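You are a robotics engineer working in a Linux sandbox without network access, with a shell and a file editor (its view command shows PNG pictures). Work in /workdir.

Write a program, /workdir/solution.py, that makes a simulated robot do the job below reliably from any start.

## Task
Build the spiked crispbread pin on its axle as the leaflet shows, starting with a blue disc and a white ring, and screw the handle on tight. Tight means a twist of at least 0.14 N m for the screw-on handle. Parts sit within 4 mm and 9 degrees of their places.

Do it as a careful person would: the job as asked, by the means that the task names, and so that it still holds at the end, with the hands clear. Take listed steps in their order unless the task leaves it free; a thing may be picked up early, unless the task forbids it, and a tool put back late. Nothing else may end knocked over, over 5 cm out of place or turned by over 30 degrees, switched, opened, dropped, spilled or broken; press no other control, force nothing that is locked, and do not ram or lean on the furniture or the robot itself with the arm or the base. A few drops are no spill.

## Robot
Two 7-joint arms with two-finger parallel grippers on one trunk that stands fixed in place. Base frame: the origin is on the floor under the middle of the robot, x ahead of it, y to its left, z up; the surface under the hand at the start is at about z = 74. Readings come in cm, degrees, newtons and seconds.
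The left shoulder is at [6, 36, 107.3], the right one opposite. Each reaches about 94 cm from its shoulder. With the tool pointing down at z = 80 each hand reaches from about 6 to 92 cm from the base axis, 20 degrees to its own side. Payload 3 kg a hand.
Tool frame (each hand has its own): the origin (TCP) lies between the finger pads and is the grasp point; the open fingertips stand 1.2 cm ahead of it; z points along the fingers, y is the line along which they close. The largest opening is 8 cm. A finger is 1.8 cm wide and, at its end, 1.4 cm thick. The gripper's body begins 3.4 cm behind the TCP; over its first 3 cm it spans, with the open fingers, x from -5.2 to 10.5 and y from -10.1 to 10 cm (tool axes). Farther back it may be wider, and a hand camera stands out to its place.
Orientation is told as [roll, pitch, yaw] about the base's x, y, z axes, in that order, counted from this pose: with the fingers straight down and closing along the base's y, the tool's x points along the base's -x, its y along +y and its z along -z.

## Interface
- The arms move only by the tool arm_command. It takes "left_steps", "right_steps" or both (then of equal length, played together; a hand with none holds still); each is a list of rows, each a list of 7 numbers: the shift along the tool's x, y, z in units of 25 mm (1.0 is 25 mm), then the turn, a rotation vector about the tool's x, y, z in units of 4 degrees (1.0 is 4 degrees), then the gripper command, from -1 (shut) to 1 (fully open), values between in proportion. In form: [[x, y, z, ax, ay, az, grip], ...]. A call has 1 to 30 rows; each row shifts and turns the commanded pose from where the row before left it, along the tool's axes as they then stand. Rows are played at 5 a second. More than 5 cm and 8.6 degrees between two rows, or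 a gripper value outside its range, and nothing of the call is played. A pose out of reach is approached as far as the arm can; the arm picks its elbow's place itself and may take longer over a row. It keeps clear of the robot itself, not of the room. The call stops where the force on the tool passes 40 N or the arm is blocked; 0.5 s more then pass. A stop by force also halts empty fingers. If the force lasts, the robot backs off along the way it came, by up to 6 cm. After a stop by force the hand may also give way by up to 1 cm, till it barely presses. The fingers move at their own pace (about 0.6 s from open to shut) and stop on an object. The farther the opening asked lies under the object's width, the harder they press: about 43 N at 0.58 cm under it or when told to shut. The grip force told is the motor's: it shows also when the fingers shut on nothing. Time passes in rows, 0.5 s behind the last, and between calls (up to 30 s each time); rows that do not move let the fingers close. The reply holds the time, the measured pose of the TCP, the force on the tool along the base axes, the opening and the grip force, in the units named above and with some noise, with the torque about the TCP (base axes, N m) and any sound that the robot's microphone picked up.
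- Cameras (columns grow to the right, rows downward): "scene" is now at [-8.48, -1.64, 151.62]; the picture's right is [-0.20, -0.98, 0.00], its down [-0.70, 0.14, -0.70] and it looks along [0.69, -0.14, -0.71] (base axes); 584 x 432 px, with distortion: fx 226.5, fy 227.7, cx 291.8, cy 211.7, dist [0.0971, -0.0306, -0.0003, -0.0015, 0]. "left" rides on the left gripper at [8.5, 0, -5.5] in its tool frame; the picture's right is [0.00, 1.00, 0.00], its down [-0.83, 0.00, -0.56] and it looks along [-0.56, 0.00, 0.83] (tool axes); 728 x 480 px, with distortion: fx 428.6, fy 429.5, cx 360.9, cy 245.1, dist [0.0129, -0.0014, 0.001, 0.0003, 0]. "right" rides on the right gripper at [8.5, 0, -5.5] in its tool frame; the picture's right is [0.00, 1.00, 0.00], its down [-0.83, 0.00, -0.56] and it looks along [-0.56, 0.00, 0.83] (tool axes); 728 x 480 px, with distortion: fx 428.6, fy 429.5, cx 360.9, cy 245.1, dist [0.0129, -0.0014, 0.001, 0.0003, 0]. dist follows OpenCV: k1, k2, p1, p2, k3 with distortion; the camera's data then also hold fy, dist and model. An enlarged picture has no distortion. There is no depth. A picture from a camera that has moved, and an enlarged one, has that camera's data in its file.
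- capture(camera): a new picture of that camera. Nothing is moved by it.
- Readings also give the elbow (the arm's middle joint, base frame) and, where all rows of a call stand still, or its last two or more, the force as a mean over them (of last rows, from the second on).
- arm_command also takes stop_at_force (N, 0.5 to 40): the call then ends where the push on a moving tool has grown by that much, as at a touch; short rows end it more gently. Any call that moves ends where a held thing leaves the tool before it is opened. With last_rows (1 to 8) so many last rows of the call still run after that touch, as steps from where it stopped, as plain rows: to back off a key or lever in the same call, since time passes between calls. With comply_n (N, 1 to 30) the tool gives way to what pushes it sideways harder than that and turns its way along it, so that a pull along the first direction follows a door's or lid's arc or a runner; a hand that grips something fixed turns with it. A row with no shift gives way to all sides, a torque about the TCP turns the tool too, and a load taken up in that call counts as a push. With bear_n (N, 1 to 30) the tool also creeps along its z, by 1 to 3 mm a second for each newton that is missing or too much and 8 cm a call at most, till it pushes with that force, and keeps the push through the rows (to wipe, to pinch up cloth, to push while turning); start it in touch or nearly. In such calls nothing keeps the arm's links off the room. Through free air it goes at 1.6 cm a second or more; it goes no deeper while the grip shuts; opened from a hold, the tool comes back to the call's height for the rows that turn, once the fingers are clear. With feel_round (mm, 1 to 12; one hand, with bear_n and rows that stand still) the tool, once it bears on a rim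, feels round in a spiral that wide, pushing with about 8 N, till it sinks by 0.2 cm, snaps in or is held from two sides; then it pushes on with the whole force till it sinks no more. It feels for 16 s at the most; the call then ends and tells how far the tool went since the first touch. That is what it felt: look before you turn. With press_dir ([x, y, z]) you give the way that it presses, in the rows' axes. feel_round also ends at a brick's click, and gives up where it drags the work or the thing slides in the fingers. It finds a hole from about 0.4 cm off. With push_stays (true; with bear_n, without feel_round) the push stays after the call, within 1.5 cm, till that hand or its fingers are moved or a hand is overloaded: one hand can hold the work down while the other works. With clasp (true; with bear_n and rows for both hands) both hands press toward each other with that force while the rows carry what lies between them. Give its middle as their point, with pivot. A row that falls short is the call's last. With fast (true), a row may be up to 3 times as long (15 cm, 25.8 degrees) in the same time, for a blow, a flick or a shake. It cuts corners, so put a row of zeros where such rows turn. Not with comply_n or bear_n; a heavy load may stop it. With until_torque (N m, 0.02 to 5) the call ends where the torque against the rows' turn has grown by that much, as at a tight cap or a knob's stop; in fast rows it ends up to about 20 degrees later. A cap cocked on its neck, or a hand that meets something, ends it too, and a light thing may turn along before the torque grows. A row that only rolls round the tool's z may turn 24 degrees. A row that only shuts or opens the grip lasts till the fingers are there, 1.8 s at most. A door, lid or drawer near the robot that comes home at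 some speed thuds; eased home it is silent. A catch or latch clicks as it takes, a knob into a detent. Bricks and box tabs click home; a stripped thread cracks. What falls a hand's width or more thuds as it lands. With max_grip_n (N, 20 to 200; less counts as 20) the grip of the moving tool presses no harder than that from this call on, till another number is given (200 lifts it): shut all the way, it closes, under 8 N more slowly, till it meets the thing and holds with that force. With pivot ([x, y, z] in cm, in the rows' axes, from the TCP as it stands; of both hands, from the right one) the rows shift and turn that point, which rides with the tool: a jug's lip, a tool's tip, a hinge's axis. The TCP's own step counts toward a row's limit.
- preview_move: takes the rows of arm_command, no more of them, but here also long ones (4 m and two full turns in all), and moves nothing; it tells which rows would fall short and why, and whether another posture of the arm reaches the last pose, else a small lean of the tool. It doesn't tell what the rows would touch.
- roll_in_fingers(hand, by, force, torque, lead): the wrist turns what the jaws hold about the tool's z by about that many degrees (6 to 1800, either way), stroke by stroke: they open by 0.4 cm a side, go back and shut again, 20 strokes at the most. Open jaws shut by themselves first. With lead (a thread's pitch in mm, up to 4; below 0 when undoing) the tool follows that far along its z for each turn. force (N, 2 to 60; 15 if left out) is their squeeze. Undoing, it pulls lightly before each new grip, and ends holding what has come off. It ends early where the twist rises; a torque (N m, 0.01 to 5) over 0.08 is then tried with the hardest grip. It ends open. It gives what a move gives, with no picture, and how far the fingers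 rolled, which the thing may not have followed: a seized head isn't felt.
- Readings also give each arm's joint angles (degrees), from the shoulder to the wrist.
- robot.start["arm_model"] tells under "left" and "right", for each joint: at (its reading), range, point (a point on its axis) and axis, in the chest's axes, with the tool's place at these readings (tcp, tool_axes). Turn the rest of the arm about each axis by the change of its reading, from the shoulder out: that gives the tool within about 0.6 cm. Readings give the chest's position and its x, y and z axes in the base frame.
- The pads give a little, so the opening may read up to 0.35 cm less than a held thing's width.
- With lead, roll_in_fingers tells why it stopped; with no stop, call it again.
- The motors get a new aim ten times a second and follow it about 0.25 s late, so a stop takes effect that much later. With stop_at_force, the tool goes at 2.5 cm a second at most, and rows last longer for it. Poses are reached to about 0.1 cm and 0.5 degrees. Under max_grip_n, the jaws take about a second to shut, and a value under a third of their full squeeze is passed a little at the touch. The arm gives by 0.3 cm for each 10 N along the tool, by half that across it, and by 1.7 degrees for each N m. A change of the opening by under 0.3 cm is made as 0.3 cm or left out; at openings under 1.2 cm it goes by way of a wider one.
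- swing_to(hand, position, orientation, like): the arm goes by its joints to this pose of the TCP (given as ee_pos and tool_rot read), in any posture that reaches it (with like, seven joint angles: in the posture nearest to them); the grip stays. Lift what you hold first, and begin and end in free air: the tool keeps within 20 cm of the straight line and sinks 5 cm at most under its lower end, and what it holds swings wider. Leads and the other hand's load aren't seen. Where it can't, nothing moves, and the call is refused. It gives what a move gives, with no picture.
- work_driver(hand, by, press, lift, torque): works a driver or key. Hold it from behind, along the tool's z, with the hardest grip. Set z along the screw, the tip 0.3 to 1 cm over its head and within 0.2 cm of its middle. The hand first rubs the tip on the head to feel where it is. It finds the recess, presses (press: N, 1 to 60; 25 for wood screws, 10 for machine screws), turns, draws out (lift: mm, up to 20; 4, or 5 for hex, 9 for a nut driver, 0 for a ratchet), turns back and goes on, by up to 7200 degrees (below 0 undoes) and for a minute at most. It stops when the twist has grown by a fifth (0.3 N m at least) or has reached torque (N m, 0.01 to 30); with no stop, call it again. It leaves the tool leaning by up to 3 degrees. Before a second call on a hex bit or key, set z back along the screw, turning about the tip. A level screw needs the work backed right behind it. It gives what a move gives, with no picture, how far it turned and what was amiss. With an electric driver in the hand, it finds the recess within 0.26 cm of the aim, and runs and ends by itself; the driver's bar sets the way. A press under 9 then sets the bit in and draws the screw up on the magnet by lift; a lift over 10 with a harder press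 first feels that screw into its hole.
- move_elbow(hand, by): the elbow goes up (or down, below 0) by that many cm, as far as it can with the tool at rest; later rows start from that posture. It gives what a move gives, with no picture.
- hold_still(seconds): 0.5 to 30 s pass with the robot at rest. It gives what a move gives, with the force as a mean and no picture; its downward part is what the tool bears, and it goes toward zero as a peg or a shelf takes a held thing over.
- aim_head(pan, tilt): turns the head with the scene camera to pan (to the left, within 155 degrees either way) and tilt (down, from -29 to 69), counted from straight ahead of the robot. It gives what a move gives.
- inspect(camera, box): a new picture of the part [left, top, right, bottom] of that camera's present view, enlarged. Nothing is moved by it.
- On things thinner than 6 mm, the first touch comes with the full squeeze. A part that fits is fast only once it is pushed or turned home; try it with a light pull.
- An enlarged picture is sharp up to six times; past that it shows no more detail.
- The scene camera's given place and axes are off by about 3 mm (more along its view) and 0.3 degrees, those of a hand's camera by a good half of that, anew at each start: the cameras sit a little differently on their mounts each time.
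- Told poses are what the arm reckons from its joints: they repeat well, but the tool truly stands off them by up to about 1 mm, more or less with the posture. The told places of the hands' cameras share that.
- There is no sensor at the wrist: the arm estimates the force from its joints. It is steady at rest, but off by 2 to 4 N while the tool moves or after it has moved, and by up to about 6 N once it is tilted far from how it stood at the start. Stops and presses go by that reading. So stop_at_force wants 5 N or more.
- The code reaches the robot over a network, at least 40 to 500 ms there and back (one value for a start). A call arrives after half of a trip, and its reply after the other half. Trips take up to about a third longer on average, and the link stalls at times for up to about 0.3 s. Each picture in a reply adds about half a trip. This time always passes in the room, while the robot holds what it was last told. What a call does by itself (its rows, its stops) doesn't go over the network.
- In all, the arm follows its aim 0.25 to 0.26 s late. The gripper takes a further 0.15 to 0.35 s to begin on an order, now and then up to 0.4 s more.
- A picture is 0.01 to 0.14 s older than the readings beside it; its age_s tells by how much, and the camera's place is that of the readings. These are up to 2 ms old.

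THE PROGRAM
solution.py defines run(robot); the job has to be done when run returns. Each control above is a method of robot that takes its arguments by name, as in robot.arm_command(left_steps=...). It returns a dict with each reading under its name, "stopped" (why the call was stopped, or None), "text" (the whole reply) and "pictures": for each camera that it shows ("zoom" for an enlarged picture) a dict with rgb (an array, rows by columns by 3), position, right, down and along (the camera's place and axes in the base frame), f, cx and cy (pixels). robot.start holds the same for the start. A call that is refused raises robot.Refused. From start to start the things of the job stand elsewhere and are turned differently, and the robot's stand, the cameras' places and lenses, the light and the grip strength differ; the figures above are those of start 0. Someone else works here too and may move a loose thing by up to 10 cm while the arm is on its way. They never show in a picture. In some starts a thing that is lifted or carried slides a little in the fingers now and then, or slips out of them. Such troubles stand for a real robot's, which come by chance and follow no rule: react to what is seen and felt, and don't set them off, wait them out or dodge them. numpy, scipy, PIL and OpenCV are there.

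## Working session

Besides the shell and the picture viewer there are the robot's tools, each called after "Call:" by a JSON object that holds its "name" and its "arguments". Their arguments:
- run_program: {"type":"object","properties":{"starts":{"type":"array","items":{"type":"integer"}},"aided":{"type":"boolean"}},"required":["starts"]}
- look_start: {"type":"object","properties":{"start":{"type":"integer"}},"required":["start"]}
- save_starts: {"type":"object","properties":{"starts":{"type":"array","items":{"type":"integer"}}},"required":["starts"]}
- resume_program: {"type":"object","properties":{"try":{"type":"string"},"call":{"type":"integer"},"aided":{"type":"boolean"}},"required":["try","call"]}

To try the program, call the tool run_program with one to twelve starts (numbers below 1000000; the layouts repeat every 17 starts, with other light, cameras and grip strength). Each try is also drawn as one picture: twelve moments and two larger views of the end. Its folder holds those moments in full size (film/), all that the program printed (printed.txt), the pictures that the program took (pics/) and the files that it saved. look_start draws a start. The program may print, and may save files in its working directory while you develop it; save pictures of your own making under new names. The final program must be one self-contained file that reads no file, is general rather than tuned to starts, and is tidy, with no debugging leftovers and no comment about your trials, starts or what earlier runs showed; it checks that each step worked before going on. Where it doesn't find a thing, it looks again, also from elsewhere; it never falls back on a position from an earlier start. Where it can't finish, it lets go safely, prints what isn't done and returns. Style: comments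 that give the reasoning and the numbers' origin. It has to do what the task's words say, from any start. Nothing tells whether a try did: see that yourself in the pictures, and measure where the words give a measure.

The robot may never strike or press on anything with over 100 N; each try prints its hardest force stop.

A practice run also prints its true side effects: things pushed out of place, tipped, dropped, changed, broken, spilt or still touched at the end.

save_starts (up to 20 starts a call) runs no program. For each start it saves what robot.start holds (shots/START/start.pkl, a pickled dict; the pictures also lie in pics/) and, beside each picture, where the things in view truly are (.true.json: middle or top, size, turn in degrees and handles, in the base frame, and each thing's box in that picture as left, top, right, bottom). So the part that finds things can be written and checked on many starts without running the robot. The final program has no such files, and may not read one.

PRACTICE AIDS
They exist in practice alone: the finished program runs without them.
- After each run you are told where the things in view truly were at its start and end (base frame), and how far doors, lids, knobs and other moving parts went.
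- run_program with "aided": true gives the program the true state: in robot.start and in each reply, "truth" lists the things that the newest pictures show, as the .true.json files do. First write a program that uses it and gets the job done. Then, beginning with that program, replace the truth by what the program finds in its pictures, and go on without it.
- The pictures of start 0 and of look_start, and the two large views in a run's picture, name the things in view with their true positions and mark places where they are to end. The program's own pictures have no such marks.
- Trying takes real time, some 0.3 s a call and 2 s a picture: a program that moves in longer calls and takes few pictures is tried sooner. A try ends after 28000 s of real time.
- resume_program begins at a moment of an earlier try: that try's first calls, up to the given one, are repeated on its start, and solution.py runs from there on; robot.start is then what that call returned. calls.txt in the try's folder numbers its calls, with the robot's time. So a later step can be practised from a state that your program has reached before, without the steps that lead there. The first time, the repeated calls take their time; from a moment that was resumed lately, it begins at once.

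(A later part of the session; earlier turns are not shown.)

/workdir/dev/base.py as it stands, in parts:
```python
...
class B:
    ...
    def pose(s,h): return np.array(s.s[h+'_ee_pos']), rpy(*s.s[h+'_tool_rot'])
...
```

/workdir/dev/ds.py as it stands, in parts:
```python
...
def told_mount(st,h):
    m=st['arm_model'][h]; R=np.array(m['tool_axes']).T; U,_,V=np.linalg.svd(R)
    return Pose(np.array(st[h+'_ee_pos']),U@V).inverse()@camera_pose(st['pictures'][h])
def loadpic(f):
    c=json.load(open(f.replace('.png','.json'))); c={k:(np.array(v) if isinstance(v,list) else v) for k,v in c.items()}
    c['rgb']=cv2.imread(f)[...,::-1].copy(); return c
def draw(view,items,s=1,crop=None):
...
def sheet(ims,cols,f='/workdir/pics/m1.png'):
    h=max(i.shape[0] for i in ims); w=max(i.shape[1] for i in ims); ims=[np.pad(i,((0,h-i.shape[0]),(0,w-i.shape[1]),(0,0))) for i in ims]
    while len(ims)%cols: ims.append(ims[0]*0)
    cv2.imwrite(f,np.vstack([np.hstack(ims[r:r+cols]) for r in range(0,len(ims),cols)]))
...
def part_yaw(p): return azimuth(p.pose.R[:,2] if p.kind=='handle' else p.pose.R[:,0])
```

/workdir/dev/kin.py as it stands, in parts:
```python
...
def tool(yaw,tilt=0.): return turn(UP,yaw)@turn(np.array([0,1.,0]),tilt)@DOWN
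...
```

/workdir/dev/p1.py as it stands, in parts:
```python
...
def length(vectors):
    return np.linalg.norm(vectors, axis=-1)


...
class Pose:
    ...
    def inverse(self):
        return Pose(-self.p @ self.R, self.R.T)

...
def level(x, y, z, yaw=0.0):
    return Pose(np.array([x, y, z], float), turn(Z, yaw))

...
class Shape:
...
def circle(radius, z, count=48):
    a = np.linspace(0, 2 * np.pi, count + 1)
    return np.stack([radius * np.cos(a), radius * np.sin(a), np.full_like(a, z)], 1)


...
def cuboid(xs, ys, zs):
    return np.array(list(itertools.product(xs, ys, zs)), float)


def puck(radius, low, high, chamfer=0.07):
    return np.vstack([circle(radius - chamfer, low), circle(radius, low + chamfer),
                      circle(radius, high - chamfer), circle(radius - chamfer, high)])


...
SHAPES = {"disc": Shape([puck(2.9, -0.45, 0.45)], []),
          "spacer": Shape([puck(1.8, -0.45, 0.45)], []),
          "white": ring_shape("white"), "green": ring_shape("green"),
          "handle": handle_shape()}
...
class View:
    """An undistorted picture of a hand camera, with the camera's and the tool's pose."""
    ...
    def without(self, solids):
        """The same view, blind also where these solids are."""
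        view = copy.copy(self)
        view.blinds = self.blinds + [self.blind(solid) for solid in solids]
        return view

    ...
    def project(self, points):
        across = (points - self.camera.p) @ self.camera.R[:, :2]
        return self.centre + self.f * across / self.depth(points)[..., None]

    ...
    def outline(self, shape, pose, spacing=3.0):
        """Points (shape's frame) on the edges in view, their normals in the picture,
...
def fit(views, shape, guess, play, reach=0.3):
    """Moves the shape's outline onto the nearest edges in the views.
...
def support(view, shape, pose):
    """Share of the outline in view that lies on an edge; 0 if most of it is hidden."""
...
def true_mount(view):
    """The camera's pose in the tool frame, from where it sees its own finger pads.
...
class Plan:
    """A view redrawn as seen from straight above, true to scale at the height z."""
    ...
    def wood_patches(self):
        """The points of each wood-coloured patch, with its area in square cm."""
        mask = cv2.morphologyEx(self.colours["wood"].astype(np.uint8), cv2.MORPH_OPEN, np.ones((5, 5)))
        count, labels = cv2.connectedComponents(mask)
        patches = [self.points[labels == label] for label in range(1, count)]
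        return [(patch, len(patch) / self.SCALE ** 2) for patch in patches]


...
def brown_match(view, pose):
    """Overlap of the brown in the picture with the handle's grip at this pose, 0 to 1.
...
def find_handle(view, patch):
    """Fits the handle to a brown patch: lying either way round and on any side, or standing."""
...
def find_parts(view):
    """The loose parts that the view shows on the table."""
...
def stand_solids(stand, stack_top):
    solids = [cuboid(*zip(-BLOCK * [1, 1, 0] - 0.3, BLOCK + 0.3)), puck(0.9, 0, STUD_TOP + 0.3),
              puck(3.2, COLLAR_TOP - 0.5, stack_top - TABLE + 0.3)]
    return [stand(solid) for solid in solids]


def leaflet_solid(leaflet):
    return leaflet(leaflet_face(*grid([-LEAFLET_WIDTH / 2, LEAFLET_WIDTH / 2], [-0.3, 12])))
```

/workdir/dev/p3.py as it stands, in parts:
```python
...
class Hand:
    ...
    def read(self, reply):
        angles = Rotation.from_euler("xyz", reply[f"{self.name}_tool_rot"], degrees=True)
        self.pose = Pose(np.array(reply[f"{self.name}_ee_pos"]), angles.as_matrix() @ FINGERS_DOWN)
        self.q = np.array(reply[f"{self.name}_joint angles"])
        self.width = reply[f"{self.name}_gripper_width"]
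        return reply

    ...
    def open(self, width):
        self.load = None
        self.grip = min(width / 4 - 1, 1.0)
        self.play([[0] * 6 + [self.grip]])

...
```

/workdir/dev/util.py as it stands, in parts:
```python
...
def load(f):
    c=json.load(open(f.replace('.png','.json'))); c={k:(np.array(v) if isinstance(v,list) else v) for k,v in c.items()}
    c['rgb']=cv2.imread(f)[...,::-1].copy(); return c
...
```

View /workdir/runs/013_start0/film.png

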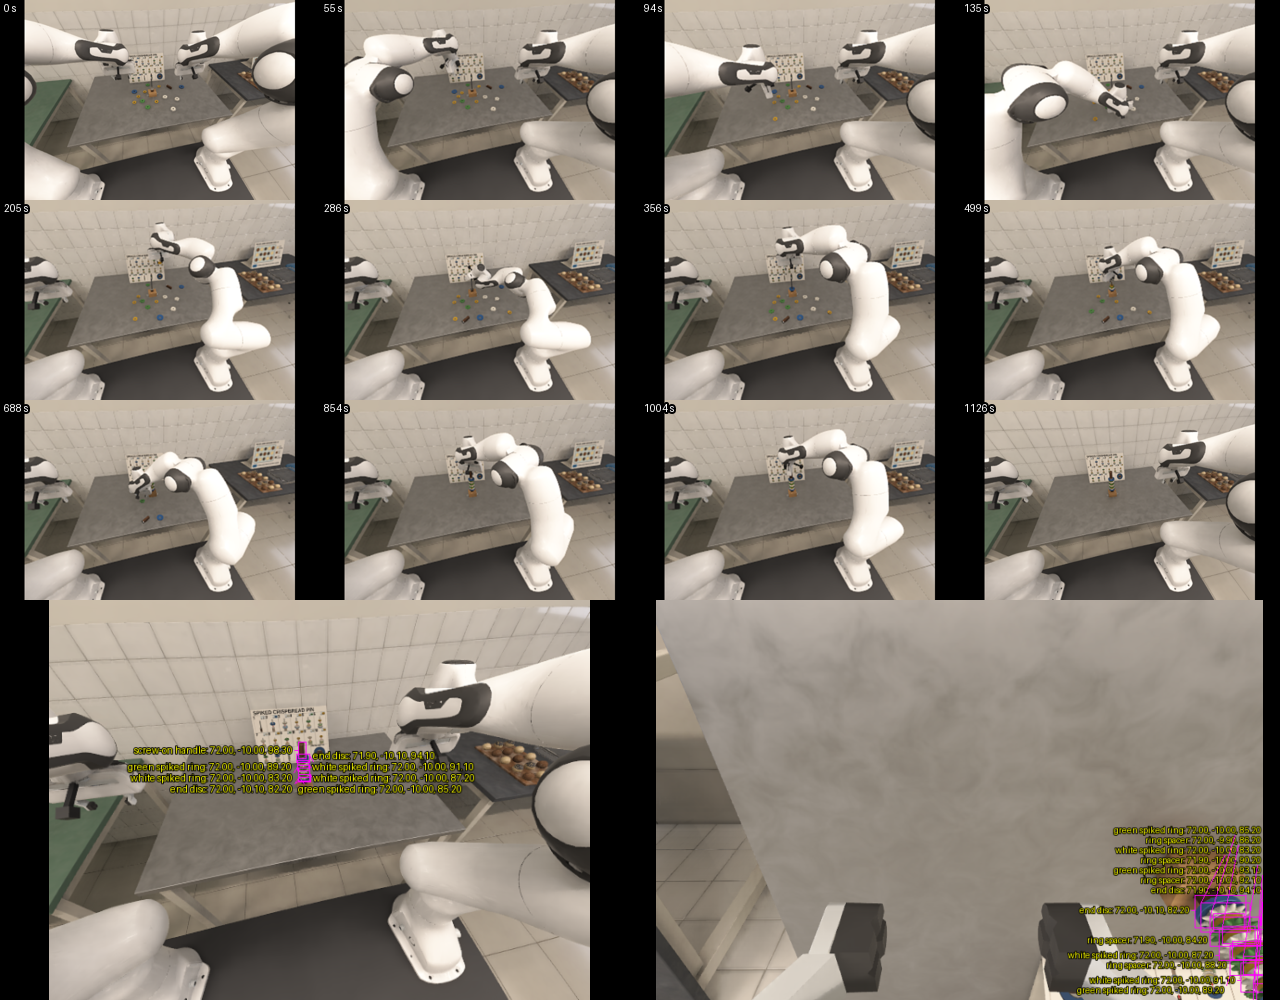

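```bash
cd /workdir; f(){ sed -n "$2" runs/$1/dbg.txt | cut -c1-${3:-200} | sed "s/{'like.*//"; }; f 013_start0 '18,32p;93,111p;166,176p'; echo; f 013_start0 '496,512p' 260
```

```text
> drag spacer@[77.65 -2.63 74.42] way(left [73.67 -0.64 76.73] [  -7.  -15. -105.] room 3.0 shift [-1.04  3.86  0.  ])
  #12 t36.6 swing r n0 [42.02, -45.05, 107.97] [-0.1, 0.0, -0.1] F [0.1, -1.9, 0.4] T 0.04 w 7.99 0.1 q [-14, -32, 0, 148, 0, 63, -14] 
  #13 t39.6 swing l n0 [68.41, 2.17, 105.01] [-6.9, -15.0, -105.0] F [0.4, -1.7, 0.8] T -0.28 w 7.99 0.1 q [26, 34, -2, 73, 17, 78, -86] 
  #14 t42.6 arm_c l n12 [73.62, -0.57, 83.84] [-7.0, -15.0, -104.9] F [-1.7, -0.9, 1.4] T -0.28 w 7.99 0.1 q [24, 62, 1, 56, 16, 68, -88]   
  #15 capture left
  #16 t44.6 arm_c l n3 [73.61, -0.54, 78.19] [-7.0, -15.0, -104.9] F [-1.0, -0.7, 1.5] T -0.24 w 7.99 0.0 q [24, 68, 2, 53, 16, 65, -89]   
  #17 t46.6 arm_c l n7 [73.79, -0.62, 76.92] [-6.9, -15.0, -104.9] F [0.9, -0.4, 3.4] T -0.27 w 7.99 0.0 q [24, 70, 2, 51, 16, 64, -88] {'stop_at_force': 7} stopped in row 7 (left hand): the force on 
  #18 t48.5 arm_c l n6 [72.72, 3.19, 76.84] [-6.3, -15.1, -105.2] F [1.4, -2.5, 6.2] T -0.43 w 7.99 0.0 q [22, 62, 2, 66, 16, 58, -93] {'bear_n': 8, 'press_dir': [0.26, 0.12, 0.96]}  
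  #19 t49.9 arm_c l n4 [72.71, 3.28, 83.48] [-7.1, -15.1, -105.0] F [-1.6, -1.1, -0.1] T -0.36 w 7.99 0.1 q [21, 55, 2, 68, 16, 63, -91]   
  #20 capture left
  #21 t51.7 arm_c l n2 [73.58, -0.59, 83.79] [-7.2, -15.0, -105.1] F [-1.5, -0.6, 1.0] T -0.16 w 7.99 0.1 q [23, 62, 3, 56, 14, 68, -87]   
  #22 t52.6 arm_c l n1 [73.59, -0.56, 83.78] [-7.1, -15.1, -105.1] F [-2.2, -1.0, 0.1] T -0.02 w 7.99 0.0 q [23, 62, 3, 56, 14, 68, -87]   
  #23 t55.2 arm_c l n10 [68.41, 2.09, 104.88] [-7.1, -15.1, -105.1] F [0.1, 0.1, 0.6] T -0.31 w 7.99 0.1 q [23, 34, 2, 73, 15, 78, -85]   
  #24 t58.3 swing l n0 [43.95, 25.06, 108.03] [-0.2, 27.9, -0.1] F [0.7, -1.0, 1.9] T -0.51 w 7.99 0.0 q [16, -10, -3, 126, 6, 91, 12] 
  #25 capture left
> drag spacer@[ 83.54 -19.62  74.41] way(right [ 78.09 -22.85  76.72] [  7. -15. 120.] room 3.0 shift [-6.06 -3.5   0.  ])
  #69 t153.2 arm_c l n10 [42.04, -11.99, 104.92] [0.1, -0.4, -0.4] F [-1.0, -0.8, 1.2] T -0.05 w 7.56 0.0 q [52, 10, 2, 109, -1, 61, 53]   
  #70 t156.0 swing l n0 [41.96, 45.0, 108.02] [-0.1, 0.1, -0.2] F [-0.9, -0.4, 0.4] T -0.03 w 7.56 0.1 q [-14, -32, 0, 148, 0, 64, -14] 
  #71 t160.0 swing r n0 [78.12, -22.8, 105.08] [6.7, -15.1, 120.3] F [0.4, -1.1, -0.6] T 0.2 w 7.99 0.0 q [6, 53, 3, 38, 9, 100, -113] 
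  #72 t162.8 arm_c r n11 [78.02, -22.99, 83.69] [7.3, -14.9, 119.6] F [-0.8, -2.7, 0.0] T 0.04 w 7.99 0.0 q [7, 59, 1, 60, 10, 74, -117]   
  #73 capture right
  #74 t164.8 arm_c r n3 [78.02, -22.83, 78.16] [6.9, -15.0, 120.2] F [0.7, -1.1, 0.4] T 0.16 w 7.99 0.0 q [7, 64, 2, 58, 10, 70, -118]   
  #75 t166.9 arm_c r n7 [78.06, -22.74, 76.96] [6.8, -15.0, 120.2] F [-2.0, -1.7, 0.9] T 0.07 w 7.99 0.1 q [7, 66, 2, 57, 10, 70, -118] {'stop_at_force': 7} stopped in row 7 (right hand): the force on
  #76 t169.6 arm_c r n10 [72.31, -26.09, 75.96] [5.8, -14.9, 120.5] F [4.6, 4.0, 6.0] T 0.1 w 7.99 0.0 q [4, 53, 2, 84, 11, 56, -122] {'bear_n': 8, 'press_dir': [0.26, -0.11, 0.96]}  
  #77 t171.0 arm_c r n4 [72.11, -26.14, 82.4] [7.1, -14.8, 119.8] F [-0.5, -1.2, 0.7] T 0.17 w 7.99 0.1 q [4, 46, 3, 86, 10, 62, -120]   
  #78 capture right
  #79 t173.2 arm_c r n4 [78.1, -22.82, 83.86] [6.9, -15.1, 119.9] F [-2.1, 0.3, -2.2] T -0.1 w 7.99 0.1 q [6, 59, 3, 60, 9, 74, -116]   
  #80 t174.1 arm_c r n1 [78.09, -22.84, 83.84] [6.8, -15.1, 119.9] F [-1.9, 0.1, -0.5] T 0.02 w 7.99 0.1 q [6, 59, 3, 60, 9, 74, -116]   
  #81 t176.5 arm_c r n9 [78.14, -22.87, 104.95] [6.8, -15.1, 119.9] F [-0.5, -1.6, -0.7] T -0.01 w 7.99 0.0 q [5, 53, 5, 38, 7, 100, -112]   
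  #82 t180.3 swing r n0 [44.01, -25.01, 108.01] [0.0, 27.9, -0.1] F [-0.7, -1.9, -0.3] T 0.1 w 7.99 0.1 q [12, -9, 1, 125, 6, 91, 12] 
  #83 capture right
  #84 t182.6 arm_c r n1 [44.03, -25.0, 108.02] [0.0, 27.9, 0.0] F [-0.7, -1.9, -0.2] T 0.11 w 7.99 0.0 q [12, -9, 1, 125, 6, 91, 12]   
  #85 t184.1 swing r n0 [59.96, -20.99, 108.03] [0.2, 0.4, 0.2] F [-1.7, -2.6, 0.1] T 0.02 w 7.99 0.1 q [13, 2, 3, 115, 0, 64, 15] 
  #86 capture right
> drag green@[88.7  -7.14 74.54] way(right [ 89.74 -12.74  76.88] [   7.   42. -150.] room 1.1 shift [ -5.44 -20.28   0.  ])
  #124 t266.5 swing r n0 [89.71, -12.8, 104.91] [6.7, 41.9, -149.9] F [-1.0, 1.4, -1.8] T -0.13 w 7.99 0.1 q [-20, 65, 63, 65, -72, 39, -163] 
  #125 t269.3 arm_c r n11 [89.9, -12.7, 83.97] [7.2, 42.3, -150.1] F [-1.9, -1.4, -1.3] T 0.12 w 7.99 0.0 q [-14, 81, 50, 58, -81, 23, -156]   
  #126 capture right
  #127 t271.1 arm_c r n3 [89.7, -12.9, 78.41] [7.0, 41.9, -150.1] F [-2.6, -1.3, 0.6] T 0.01 w 7.99 0.0 q [-10, 87, 48, 51, -80, 20, -158]   
  #128 t273.3 arm_c r n7 [89.77, -12.85, 77.04] [6.4, 42.2, -150.4] F [-2.3, 1.2, -1.7] T -0.13 w 7.99 0.7 q [-9, 90, 48, 48, -79, 20, -160] {'stop_at_force': 7} stopped in row 7 (right hand): the for
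  #129 t279.9 arm_c r n30 [84.59, -32.32, 75.97] [6.8, 42.0, -150.2] F [-1.3, 0.8, 2.4] T -0.18 w 7.99 0.2 q [-33, 77, 40, 76, -83, 6, -159] {'bear_n': 8, 'press_dir': [-0.67, -0.08, 0.74]}  
  #130 t280.7 arm_c r n1 [84.47, -32.72, 75.93] [6.3, 42.1, -150.7] F [1.1, 4.3, 4.2] T -0.27 w 7.99 0.6 q [-34, 77, 40, 77, -82, 6, -160] {'bear_n': 8, 'press_dir': [-0.67, -0.08, 0.74]}  
  #131 t282.3 arm_c r n4 [84.32, -32.94, 82.72] [6.9, 41.9, -150.0] F [-1.7, -1.4, -2.4] T -0.03 w 7.99 0.1 q [-38, 68, 44, 84, -78, 9, -162]   
  #132 capture right
  #133 t285.7 arm_c r n11 [89.82, -12.86, 83.86] [6.9, 41.9, -150.0] F [-0.6, -0.3, -0.9] T -0.02 w 7.99 0.0 q [-12, 78, 45, 58, -74, 21, -158]   

  #347 capture right
    fit[pick] [ 41.98 -39.    74.42] [0. 0. 0.] moved [0.01 0.03 0.01] q 1.00
  #348 t628.8 arm_c r n1 [41.94, -38.94, 75.35] [0.0, -0.1, -0.1] F [0.6, -0.1, 0.2] T 0.02 w 4.8 0.0 q [-68, 34, 47, 151, -80, 24, 53]   
  #349 t629.6 arm_c r n1 [42.04, -38.95, 75.23] [0.0, -0.1, 0.0] F [-1.8, 0.0, 0.0] T 0.05 w 4.8 0.0 q [-68, 34, 46, 151, -81, 24, 53]   
  #350 t630.4 arm_c r n1 [42.03, -39.07, 75.34] [0.0, -0.1, -0.1] F [-1.7, -0.6, 0.1] T 0.05 w 4.8 0.0 q [-68, 34, 47, 151, -80, 24, 52]   
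  #351 t632.1 arm_c r n1 [41.93, -39.05, 75.33] [0.0, -0.1, 0.0] F [-0.8, -1.3, 0.4] T 0.05 w 3.46 34.1 q [-68, 34, 47, 151, -80, 24, 52] {'max_grip_n': 35}  
  #352 t635.5 arm_c r n13 [42.05, -38.94, 105.12] [0.0, 0.3, 0.1] F [0.8, -0.2, -1.6] T -0.1 w 3.46 34.2 q [-130, 49, 131, 150, -37, 71, 26]   
< pick [-0.05  0.    0.91] [0.  0.1 0. ] TRUE [-0.05  0.04  0.92] tilt 0
< add !! Trouble("the right arm's swing failed: it found no way there; nothing moved")
> recover
> put_down  
  #354 t642.2 swing r n0 [50.92, 15.01, 105.04] [0.1, 0.0, -0.1] F [0.2, -1.8, -2.3] T -0.11 w 3.46 33.7 q [48, 24, 1, 88, 0, 68, 49] 
  #355 t645.2 arm_c r n12 [51.01, 14.98, 82.31] [-0.1, -0.4, -0.1] F [-1.1, -1.7, 1.0] T 0.1 w 3.46 34.6 q [48, 41, 1, 96, -2, 42, 50]   
> check_load 
  #356 capture right
    fit[check_load] [-0.03  0.    0.92] [180.   -0.1 180. ] moved [0.01 0.   0.01] q 1.00
< check_load [-0.03  0.    0.92] [-0.   0.1  0. ] TRUE [0.02 0.02 0.91] tilt 0
```

```bash
cd /workdir; for s in 0 16 4; do echo == $s; grep -n -A1 "^> check_load" -A2 runs/013_start$s/dbg.txt | grep "fit\[" | awk '$NF<0.9' | cut -c1-150; grep -n "fit\[pick" runs/013_start$s/dbg.txt | awk '$NF<0.8' | cut -c1-150; done; sed -n '/^> set_on_stud/,/^> screw/p' runs/013_start{0,16,4}/dbg.txt | cut -c1-150 | sed 's/ q \[.*//'
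```

```text
== 0
198-    fit[check_load] [-0.18 -0.    1.03] [ 178.7    2.5 -120.1] moved [-0.1  -0.    0.18] q 0.84
248-    fit[check_load] [-0.02 -0.01  0.8 ] [179.9   0.9 164.7] moved [-0.02 -0.01  0.02] q 0.77
320-    fit[check_load] [-0.07  0.    0.82] [179.9   0.3 150.1] moved [-0.01  0.    0.06] q 0.82
374-    fit[check_load] [-0.06  0.01  0.87] [-179.6   -0.2  134.9] moved [-0.11  0.01  0.05] q 0.88
424-    fit[check_load] [-0.06  0.    0.85] [179.6   0.3 150.3] moved [-0.03  0.    0.08] q 0.81
477-    fit[check_load] [ 0.02 -0.    0.79] [179.5   1.  164.9] moved [-0.02 -0.    0.02] q 0.80
568-    fit[check_load] [-0.01 -0.    0.79] [-179.8    0.1  150.1] moved [-0.03 -0.    0.04] q 0.81
143:    fit[pick] [ 78.86 -30.06  75.57] [-177.4   89.3   38.6] moved [-0.01 -0.03  0.03] q 0.79
240:    fit[pick] [ 60.05 -33.31  74.57] [ 0.   0.  21.1] moved [-0.05  0.01 -0.02] q 0.73
365:    fit[pick] [ 65.46 -22.11  74.56] [ 0.  0. 72.] moved [ 0.02  0.03 -0.02] q 0.76
469:    fit[pick] [ 48.55 -25.88  74.56] [ 0.   0.  29.6] moved [-0.05 -0.   -0.02] q 0.72
== 16
116-    fit[check_load] [-0.09 -0.01  0.78] [-179.9   -0.1  -90.3] moved [-0.07 -0.01  0.02] q 0.81
172-    fit[check_load] [-0.13 -0.02  0.8 ] [-179.9    1.   164.6] moved [-0.1  -0.02  0.06] q 0.81
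225-    fit[check_load] [-0.04 -0.01  0.81] [-179.9    0.4  150.1] moved [-0.07 -0.01  0.02] q 0.81
279-    fit[check_load] [-0.01 -0.    0.79] [ 179.9   -0.4 -165. ] moved [-0.01 -0.   -0.  ] q 0.82
329-    fit[check_load] [ 0.01 -0.    0.8 ] [-179.9    0.1 -179.7] moved [-0.01 -0.    0.01] q 0.81
381-    fit[check_load] [-0.07  0.02  0.8 ] [-179.5   -0.3   74.8] moved [-0.08  0.02  0.01] q 0.86
435-    fit[check_load] [-0.    0.    0.77] [-179.9    0.1  150.1] moved [-0.03  0.   -0.01] q 0.80
106:    fit[pick] [ 80.12 -10.14  74.54] [0.  0.  6.6] moved [ 0.   -0.07 -0.01] q 0.70
161:    fit[pick] [ 63.85 -25.28  74.56] [0.  0.  5.9] moved [-0.07  0.02 -0.02] q 0.70
271:    fit[pick] [53.11  8.86 74.54] [  0.    0.  -12.6] moved [-0.01  0.01 -0.02] q 0.66
373:    fit[pick] [68.55 12.5  74.55] [ 0.   0.  41.6] moved [ 0.    0.03 -0.01] q 0.72
525:    fit[pick] [47.94  0.06 77.45] [-0.6 -1.8 67.8] moved [-0.11 -0.19  0.  ] q 0.62
== 4
117-    fit[check_load] [-0.03  0.01  0.8 ] [-179.9   -0.4  135.1] moved [-0.06  0.01 -0.02] q 0.83
172-    fit[check_load] [-0.02 -0.01  0.82] [-180.    -0.   149.7] moved [-0.06 -0.01  0.02] q 0.81
225-    fit[check_load] [-0.11 -0.02  0.85] [-179.6   -0.3  135. ] moved [-0.11 -0.02  0.04] q 0.87
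306-    fit[check_load] [-0.12 -0.    0.83] [ 179.8   -0.5 -150. ] moved [-0.08 -0.   -0.  ] q 0.81
364-    fit[check_load] [-0.17  0.02  0.78] [ 179.5   -0.1 -135.2] moved [-0.16  0.02  0.04] q 0.82
421-    fit[check_load] [ 0.01 -0.01  0.87] [-179.7    0.2   90.1] moved [-0.02 -0.01  0.  ] q 0.80
109:    fit[pick] [ 63.06 -37.3   74.56] [ 0.  0. 35.] moved [-0.01 -0.   -0.03] q 0.72
217:    fit[pick] [ 68.6  -27.32  74.58] [ 0.   0.  33.1] moved [-0.   -0.   -0.03] q 0.72
355:    fit[pick] [ 66.71 -16.71  74.6 ] [ 0.   0.  13.9] moved [-0.05 -0.08 -0.03] q 0.70
> set_on_stud 
  #456 t800.5 arm_c r n2 [71.6, -11.1, 103.13] [-0.2, 0.5, 157.2] F [1.1, 0.4, 1.2] T 0.19 w 1.99 33.9
  #457 t804.4 arm_c r n18 [71.69, -11.07, 100.73] [-0.1, 0.0, 157.2] F [-1.1, -1.2, 1.3] T 0.04 w 1.99 33.7
  #458 t805.5 arm_c r n2 [71.57, -11.04, 101.73] [-0.1, 0.0, 157.2] F [0.1, -0.4, -1.8] T -0.01 w 1.99 33.5
> check_load 
  #459 capture right
    fit[check_load] [-0.05  0.01  1.24] [-179.9    3.3 -179.1] moved [-0.05  0.01 -0.  ] q 0.98
< check_load [-0.05  0.01  1.24] [ 0.1 -3.3 -0.9] TRUE [-0.3  -0.02  1.23] tilt 0
  #460 t806.7 arm_c r n2 [72.05, -10.08, 101.15] [0.1, 3.5, 156.3] F [-0.8, -1.0, -1.8] T 0.06 w 1.99 34.3
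  #461 t807.6 arm_c r n1 [71.96, -10.05, 101.13] [0.2, 3.3, 156.8] F [-0.1, 1.2, -0.5] T -0.07 w 1.99 33.6
  #462 t810.2 arm_c r n11 [71.96, -9.99, 100.15] [0.1, 3.2, 156.8] F [-1.5, -0.3, 1.2] T 0.04 w 1.99 34.7
> screw_handle 
> set_on_stud 
  #378 t728.8 arm_c l n2 [71.67, 1.14, 103.19] [0.4, 1.9, 16.9] F [2.2, -3.2, -1.2] T 0.1 w 2.0 33.1
  #379 t732.7 arm_c l n18 [71.84, 0.93, 100.52] [0.3, 1.8, 16.9] F [0.1, -1.0, -0.2] T 0.01 w 2.0 32.9
  #380 t733.8 arm_c l n2 [71.81, 0.99, 101.54] [0.3, 1.8, 16.9] F [0.4, -0.3, -3.5] T -0.01 w 2.0 32.9
> check_load 
  #381 capture left
    fit[check_load] [0.16 0.01 1.04] [179.5   3.3 178.8] moved [0.16 0.01 0.  ] q 0.93
< check_load [0.16 0.01 1.04] [-0.5 -3.3  1.2] TRUE [-0.03  0.01  1.04] tilt 1
  #382 t735.3 arm_c l n2 [72.15, 0.08, 100.84] [0.5, 3.1, 16.4] F [-0.1, 0.0, -1.2] T -0.01 w 2.0 32.3
  #383 t736.2 arm_c l n1 [72.13, 0.08, 100.95] [0.6, 3.4, 16.7] F [1.0, -0.9, -1.6] T 0.06 w 2.0 33.1
  #384 t739.2 arm_c l n11 [72.2, 0.02, 99.92] [0.4, 3.1, 16.7] F [1.6, -1.3, -1.4] T -0.06 w 2.0 33.2
> screw_handle 
> set_on_stud 
  #361 t649.9 arm_c l n2 [66.6, -3.85, 103.15] [-0.3, 1.5, 12.1] F [-1.1, 0.2, 2.2] T 0.05 w 2.01 35.4
  #362 t653.7 arm_c l n18 [66.76, -3.87, 100.74] [-0.3, 1.6, 11.7] F [-0.9, 0.2, 2.8] T 0.08 w 2.01 35.7
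  #363 t654.7 arm_c l n2 [66.68, -3.86, 101.68] [0.3, 1.5, 11.7] F [-0.4, 0.0, 0.4] T -0.08 w 2.01 35.1
> check_load 
  #364 capture left
    fit[check_load] [-0.08  0.    1.26] [-179.7   -3.2   -1.6] moved [-0.04  0.   -0.  ] q 0.94
< check_load [-0.08  0.    1.26] [   0.3    3.2 -178.4] TRUE [-0.26  0.01  1.27] tilt 2
  #365 t655.9 arm_c l n2 [66.9, -4.98, 101.17] [0.1, 3.2, 11.3] F [-0.3, 0.8, 1.1] T 0.11 w 2.01 35.5
  #366 t658.8 arm_c l n11 [66.97, -5.04, 100.15] [0.1, 3.2, 11.3] F [-0.3, 0.4, 1.4] T 0.12 w 2.01 35.0
> screw_handle 
```

```bash
cd /workdir; f(){ sed -n "$2" runs/$1/dbg.txt | cut -c1-${3:-200} | sed "s/{'like.*//"; }; f 013_start0 '489,496p;57,67p;136,165p' 175; cat > dev/picof.py <<'E'
import sys,glob,re
def pics(d):
    """dbg call number -> picture file"""
    caps=[int(m[1]) for m in re.finditer(r'#(\d+) capture',open(d+'/dbg.txt').read())]
    fs=[f for f in sorted(glob.glob(d+'/pics/*.png'),key=lambda f:int(f.split('/')[-1].split('_')[0])) if not f.split('/')[-1].startswith('000')]
    return dict(zip(caps,fs))
if __name__=='__main__':
    P=pics(sys.argv[1]); print(' '.join(P[int(a)] for a in sys.argv[2:]))
E
grep -n capture runs/013_start0/dbg.txt | head -22 | tr '\n' ' '; ls runs/013_start0/pics/*.png | wc -l; grep -c capture runs/013_start0/dbg.txt
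```

```text
> pick handle@[ 76.94 -34.    75.51] way(right [ 77.03 -35.5   75.56] [ 0.   0.  93.5] room 3.0 shift None)
  #43 t93.9 arm_c l n10 [44.97, 8.96, 105.09] [0.2, -0.5, -74.9] F [0.4, -0.4, 1.6] T -0.05 w 5.4 0.1 q [-17, -18, 49, 134, 16, 58, -52]   
  #44 t96.3 swing l n0 [41.95, 45.02, 107.95] [-0.2, -0.1, 0.1] F [-0.2, -0.2, 2.2] T -0.12 w 5.4 0.1 q [-14, -32, 0, 149, 0, 63, -14] 
  #45 t99.1 swing r n0 [77.05, -35.52, 105.02] [0.0, -0.2, 93.4] F [-1.6, -2.0, -0.5] T 0.11 w 7.99 0.1 q [0, 31, 1, 78, 0, 71, -93] 
  #46 t102.1 arm_c r n12 [77.07, -35.49, 82.56] [0.1, 0.0, 93.5] F [1.4, -2.2, -0.2] T 0.19 w 4.61 0.1 q [1, 46, 0, 87, 0, 47, -93]   
  #47 capture right
< pick !! Trouble('the handle is no longer where it was seen')
> recover
  #48 t105.3 arm_c r n10 [76.92, -35.45, 105.06] [0.1, 0.0, 93.5] F [-1.3, 0.1, -0.7] T -0.01 w 4.61 0.1 q [0, 30, 1, 78, 0, 71, -93]   
  #49 t106.5 arm_c r n1 [76.91, -35.45, 105.04] [0.1, 0.0, 93.5] F [-1.8, -0.4, -0.8] T 0.03 w 7.99 0.0 q [0, 30, 1, 78, 0, 71, -93]   
  #50 capture right
> pick handle@[ 78.77 -30.26  75.31] way(right [ 78.77 -30.26  75.4 ] [ 0.   0.  31.2] room 3.0 shift None)
  #104 t223.6 arm_c r n10 [41.93, -38.96, 104.99] [0.1, 0.2, 0.4] F [-0.8, -0.5, -2.0] T 0.15 w 4.56 0.1 q [-130, 49, 131, 151, -37, 71, 26]   
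  #105 t228.6 swing r n0 [78.78, -30.22, 105.04] [-0.1, -0.1, 31.0] F [0.1, -0.6, -1.4] T -0.02 w 4.56 0.1 q [4, 35, 0, 71, 0, 74, -26] 
  #106 t231.6 arm_c r n12 [78.73, -30.23, 82.38] [0.0, 0.0, 31.5] F [-0.8, -0.3, 1.5] T 0.13 w 4.56 0.0 q [4, 50, 1, 80, -1, 50, -26]   
  #107 capture right
  #108 t235.5 arm_c r n14 [78.83, -30.0, 75.46] [0.1, 0.4, 36.4] F [-0.7, -1.9, 1.0] T 0.2 w 4.56 0.1 q [3, 58, 2, 76, -2, 46, -31] {'stop_at_force': 7}  
  #109 capture right
    fit[pick] [ 78.86 -30.06  75.57] [-177.4   89.3   38.6] moved [-0.01 -0.03  0.03] q 0.79
  #110 t236.6 arm_c r n1 [78.91, -30.06, 75.54] [0.1, -0.3, 36.4] F [-0.6, -0.3, 1.3] T 0.26 w 4.56 0.1 q [3, 58, 2, 77, -2, 45, -31]   
  #111 t238.4 arm_c r n1 [78.91, -30.06, 75.55] [0.1, -0.3, 36.4] F [-0.7, -0.3, 1.7] T 0.26 w 1.99 33.8 q [3, 58, 2, 77, -2, 45, -31] {'max_grip_n': 35}  
  #112 t241.4 arm_c r n12 [78.71, -30.3, 104.93] [0.2, -0.3, 36.4] F [0.5, 1.2, -1.1] T 0.04 w 1.99 34.3 q [2, 35, 3, 71, -1, 74, -31]   
< pick [ 0.05  0.   -0.02] [169.2  89.6 -11.2] TRUE [0.01 0.01 0.03] tilt 92
> put_down  
< put_down !! Trouble('there is no room to put the handle down')
> recover
> put_down  
  #113 t244.1 swing r n0 [41.97, 0.02, 105.0] [0.0, -0.4, 126.3] F [0.5, -1.8, 0.0] T 0.14 w 1.99 34.8 q [36, -5, 8, 128, 1, 57, -82] 
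  #114 t247.2 arm_c r n12 [41.96, -0.01, 82.55] [-0.1, -0.3, 126.3] F [-1.1, 0.0, -1.6] T 0.19 w 1.99 33.9 q [36, 19, 8, 136, -5, 25, -78]   
> check_load 
  #115 capture right
    fit[check_load] [ 0.15  0.01 -0.16] [ -36.8  -89.2 -143.3] moved [ 0.11  0.01 -0.15] q 0.94
< check_load [ 0.15  0.01 -0.16] [143.2  89.2 -36.7] TRUE [-0.04  0.04  0.05] tilt 92
  #116 t248.7 arm_c r n3 [41.92, 0.09, 77.39] [0.7, 0.0, 126.2] F [0.7, -1.3, 0.5] T 0.06 w 1.99 34.2 q [38, 27, 6, 133, -8, 20, -75]   
  #117 t250.9 arm_c r n10 [41.91, 0.13, 75.54] [0.8, 0.0, 126.2] F [1.5, -2.5, -1.0] T 0.24 w 1.99 34.4 q [38, 30, 6, 132, -9, 18, -75] {'stop_at_force': 7} stopped in row 8 (
  #118 t252.2 arm_c r n1 [41.91, 0.13, 75.54] [0.8, 0.0, 126.2] F [1.5, -2.5, -0.8] T 0.22 w 5.21 0.0 q [38, 30, 6, 132, -9, 18, -75]   
  #119 t253.6 arm_c r n4 [41.89, 0.14, 82.49] [0.8, 0.0, 126.2] F [-0.3, -2.1, -1.7] T 0.22 w 5.21 0.1 q [36, 20, 9, 135, -6, 27, -76]   
  #120 capture right
  #121 t256.7 arm_c r n10 [41.97, -0.01, 105.06] [0.8, 0.0, 126.2] F [0.7, 0.1, -0.4] T -0.04 w 5.21 0.0 q [33, -5, 12, 127, 1, 58, -82]   
  #122 t257.9 arm_c r n1 [41.96, 0.02, 105.09] [0.8, 0.0, 126.2] F [0.7, -0.1, -0.1] T -0.09 w 7.99 0.0 q [33, -5, 12, 127, 1, 58, -82]   
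  #123 capture right
  #340 t621.1 arm_c r n12 [42.02, -39.02, 82.36] [0.1, 0.0, 0.1] F [-0.5, 0.0, -0.4] T 0.05 w 4.8 0.1 q [-91, 23, 73, 158, -58, 27, 35]   
  #341 capture right
  #342 t622.6 arm_c r n3 [41.95, -39.02, 77.3] [0.1, 0.0, 0.0] F [-2.1, -0.9, 1.0] T 0.06 w 4.8 0.0 q [-73, 30, 52, 153, -74, 24, 48]   
  #343 t625.1 arm_c r n10 [41.92, -39.05, 75.23] [0.1, 0.0, -0.1] F [0.0, 0.5, 1.9] T 0.22 w 4.8 0.1 q [-69, 34, 47, 151, -80, 24, 52] {'stop_at_force': 7} stopped in row 9 (r
  #344 t626.0 arm_c r n1 [42.05, -39.1, 75.35] [-0.4, 0.1, -0.1] F [0.4, 0.0, 0.6] T 0.14 w 4.8 0.0 q [-68, 34, 47, 151, -80, 25, 52]   
  #345 t626.9 arm_c r n1 [41.96, -38.93, 75.35] [-0.1, -0.5, 0.0] F [1.5, 0.0, -0.5] T 0.14 w 4.8 0.0 q [-68, 34, 47, 151, -81, 24, 53]   
  #346 t627.7 arm_c r n1 [41.92, -39.13, 75.33] [0.1, 0.4, -0.1] F [0.9, 0.2, -0.3] T -0.01 w 4.8 0.1 q [-69, 34, 47, 151, -79, 24, 51]   
  #347 capture right
3:  #2 capture left 5:  #4 capture right 7:  #6 capture right 9:  #8 capture left 14:  #11 capture right 22:  #15 capture left 27:  #20 capture left 32:  #25 capture left 36:  #28 capture left 40:  #32 capture left 49:  #37 capture left 56:  #42 capture left 62:  #47 capture right 67:  #50 capture right 72:  #54 capture left 76:  #58 capture left 85:  #63 capture left 92:  #68 capture left 98:  #73 capture right 103:  #78 capture right 108:  #83 capture right 111:  #86 capture right 106
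103
```

```bash
cd /workdir; cat > dev/rp.py <<'E'
exec(open('/workdir/dev/ds.py').read()); sys.path.insert(0,'/workdir/dev'); from picof import pics; import re
class Run:
    def __init__(s,d):
        s.d=d; s.n=int(d.split('start')[1]); s.P=pics(d); st=pickle.load(open(f'/workdir/shots/{s.n%17}/start.pkl','rb')); s.M={}; s.txt=open(d+'/dbg.txt').read()
        for h in('left','right'):
            tm=told_mount(st,h); f=[f for f in s.P.values() if h in f][0]; s.M[h]=(tm,true_mount(View(loadpic(f),tm,tm,8.0))[0])
        s.W={}; w={}
        for l in s.txt.split('\n'):
            m=re.match(r'\s+#(\d+) t\S+ \w+ (\w) .* w ([\d.]+)',l)
            if m: w[m[2]]=float(m[3])
            m=re.match(r'\s+#(\d+) capture (\w)',l)
            if m: s.W[int(m[1])]=w.get(m[2],8.0)
        m=re.search(r'stand \[(.*?)\].*leaflet \[(.*?)\] \[(.*?)\]',s.txt); a,b,c=(np.array(x.split(),float) for x in m.groups())
        s.stand=level(*a); s.leaflet=level(*b,c[2])
    def view(s,n):
        f=s.P[n]; return View(loadpic(f),*s.M['left' if 'left' in f else 'right'],s.W[n])
    def masked(s,n,top=81.8): return s.view(n).without(stand_solids(s.stand,top)+[leaflet_solid(s.leaflet)])
E
cat > /tmp/h3.py <<'E'
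exec(open('/workdir/dev/rp.py').read())
r=Run('runs/013_start0'); ims=[]
for n in r.P:
    if n>108: break
    v=r.masked(n)
    for p in find_parts(v):
        if p.kind=='handle':
            print(n,p.pose.p,part_yaw(p).round(),'roll',p.pose.R[2,0].round(2),round(support(v,SHAPES['handle'],p.pose),2),round(brown_match(v,p.pose),2),round(p.distance))
            if length(p.pose.p[:2]-[78.9,-30])>.5 or n in(4,6):
                c=v.project(p.pose.p).astype(int); c=np.clip(c,[80,60],[728-80,480-60]); ims.append(draw(v,[(SHAPES['handle'],p.pose)],3,(c[0]-80,c[1]-60,c[0]+80,c[1]+60)))
r=Run('runs/013_start16')
n=[k for k in r.P if k<378][-1]; print(n)
for k in [k for k in r.P if k<378][-2:]:
    v=r.view(k); pose,q=fit([v],SHAPES['handle'],level(47.94,.06,77.5,67.8),[.3,.3,0,0,0,3]); print(pose.p,q); ims.append(draw(v,[(SHAPES['handle'],pose)],1,(120,120,600,480)))
sheet(ims,3)
E
python3 /tmp/h3.py
```

```text
6 [ 79.18 -30.2   75.25] -141.0 roll -0.01 0.87 0.93 48
11 [ 78.99 -30.18  75.38] -140.0 roll 0.02 0.9 0.96 44
47 [ 78.77 -30.19  75.57] -147.0 roll -0.04 0.79 0.94 19
50 [ 78.87 -30.2   75.51] -144.0 roll -1.0 0.88 0.92 38
86 [ 79.15 -30.2   75.27] -142.0 roll -0.01 0.88 0.92 48
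89 [ 79.1  -30.23  75.3 ] -144.0 roll 0.0 0.64 0.94 17
98 [ 54.59 -38.33  75.49] -85.0 roll -1.0 0.67 0.27 25
107 [ 78.86 -30.05  75.53] -143.0 roll -1.0 0.97 0.96 15
373
[47.99  0.14 77.5 ] 0.8054376767795959
[48.04  0.09 77.5 ] 0.5802135344358621
```

View /workdir/pics/m1.png

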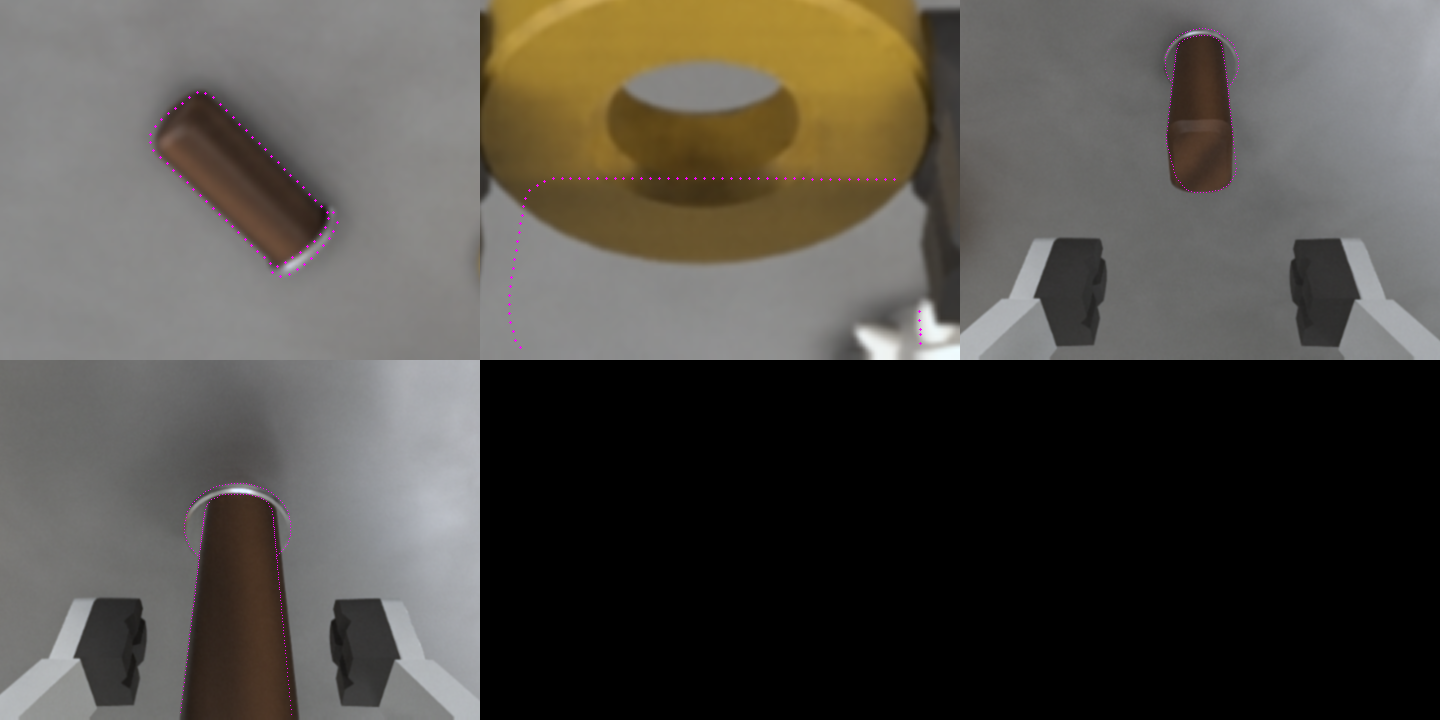

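```bash
cd /workdir; cat > /tmp/h4.py <<'E'
exec(open('/workdir/dev/rp.py').read())
def hs(rc,a=1.4,b=1.0,top=.2,fr=1.6):
    def section(inset, z):
        corner = circle(rc - inset, z, 16)
        middles = cuboid((-(a-rc), a-rc), (-(b-rc), b-rc), (0,))
        return (corner + middles[:, None]).reshape(-1, 3)
    grip = np.vstack([section(0, -3.2), section(0, 3.1), section(top, 3.5)])
    return Shape([grip, puck(fr, -3.5, -3.2, 0.04)], [], True)
V=[]
for d in('013_start0','013_start16','013_start4'):
    r=Run('runs/'+d); L=r.txt.split('\n'); i=L.index('> set_on_stud ')
    j=max(k for k in range(i) if 'fit[pick]' in L[k]); m=re.search(r'\[pick\] \[(.*?)\] \[(.*?)\]',L[j]); p=np.array(m[1].split(),float); yaw=float(m[2].split()[2])
    n=int(re.search(r'#(\d+)',L[j-1])[1]); ks=[k for k in r.P if k<=n][-2:]
    V.append(([r.view(k) for k in ks],level(p[0],p[1],77.5,yaw)))
for rc,a,b in[(.75,1.4,1),(.6,1.4,1),(.5,1.4,1),(.4,1.4,1),(.3,1.4,1),(.5,1.35,1),(.5,1.3,1),(.5,1.45,1),(.6,1.4,1.02),(.75,1.4,1.03)]:
    S=hs(rc,a,b); out=f'{rc} {a} {b}'
    for vs,g in V:
        pose,q=fit(vs,S,g,[.3,.3,.1,4,4,4]); t=vs[1].tool.inverse()@pose
        p1,q1=fit(vs[1:],S,g,[.3,.3,.02,4,4,4]); t1=vs[1].tool.inverse()@p1
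        out+=f' | q{q:.2f} z{pose.p[2]:.2f} tilt{np.degrees(t.R[0,2]):.1f}; q{q1:.2f} {np.degrees(t1.R[0,2]):.1f}'
    print(out)
r=Run('runs/013_start0')
for n in (2,4,8,15,20,25,28,42):
    v=r.masked(n)
    for p,a in Plan(v,74.7).wood_patches():
        if 7<a<45:
            pose,q=find_handle(v,p); print(n,p.mean(0),round(a),pose.p,round(q,2),round(brown_match(v,pose),2),round(v.outline(SHAPES['handle'],pose)[2],2))
E
python3 /tmp/h4.py
```

```text
0.75 1.4 1 | q0.86 z77.61 tilt0.3; q0.91 3.0 | q0.67 z77.62 tilt0.4; q0.76 5.7 | q0.86 z77.61 tilt0.6; q0.89 2.7
0.6 1.4 1 | q0.91 z77.56 tilt0.4; q0.91 1.4 | q0.71 z77.53 tilt0.6; q0.88 4.3 | q0.92 z77.55 tilt0.4; q0.89 1.0
0.5 1.4 1 | q0.88 z77.53 tilt1.0; q0.91 0.2 | q0.76 z77.54 tilt2.0; q0.88 3.3 | q0.88 z77.49 tilt0.8; q0.87 -0.0
0.4 1.4 1 | q0.89 z77.48 tilt0.8; q0.88 0.7 | q0.74 z77.54 tilt2.5; q0.90 3.6 | q0.88 z77.47 tilt2.0; q0.90 0.4
0.3 1.4 1 | q0.88 z77.43 tilt1.9; q0.87 -0.6 | q0.75 z77.54 tilt2.2; q0.89 3.0 | q0.83 z77.44 tilt0.8; q0.90 -0.8
0.5 1.35 1 | q0.90 z77.55 tilt-0.3; q0.90 0.7 | q0.64 z77.54 tilt0.7; q0.89 3.7 | q0.87 z77.55 tilt0.8; q0.88 0.4
0.5 1.3 1 | q0.87 z77.57 tilt-0.2; q0.88 1.2 | q0.66 z77.56 tilt0.3; q0.87 3.8 | q0.83 z77.58 tilt0.9; q0.86 0.9
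0.5 1.45 1 | q0.91 z77.50 tilt1.3; q0.95 0.8 | q0.78 z77.55 tilt2.5; q0.87 3.7 | q0.86 z77.49 tilt0.2; q0.95 0.7
0.6 1.4 1.02 | q0.92 z77.46 tilt-0.0; q0.91 -0.7 | q0.92 z77.46 tilt0.1; q0.88 2.9 | q0.91 z77.43 tilt0.2; q0.85 1.0
0.75 1.4 1.03 | q0.91 z77.50 tilt-0.2; q0.91 0.1 | q0.87 z77.53 tilt0.1; q0.89 3.4 | q0.92 z77.48 tilt0.1; q0.90 -0.1
15 [ 76.93 -34.18  74.7 ] 21 [ 76.99 -33.96  75.51] 0.0 0.7 0.33
20 [ 76.88 -34.65  74.7 ] 15 [ 77.1  -35.83  75.5 ] 0.0 0.77 0.15
```

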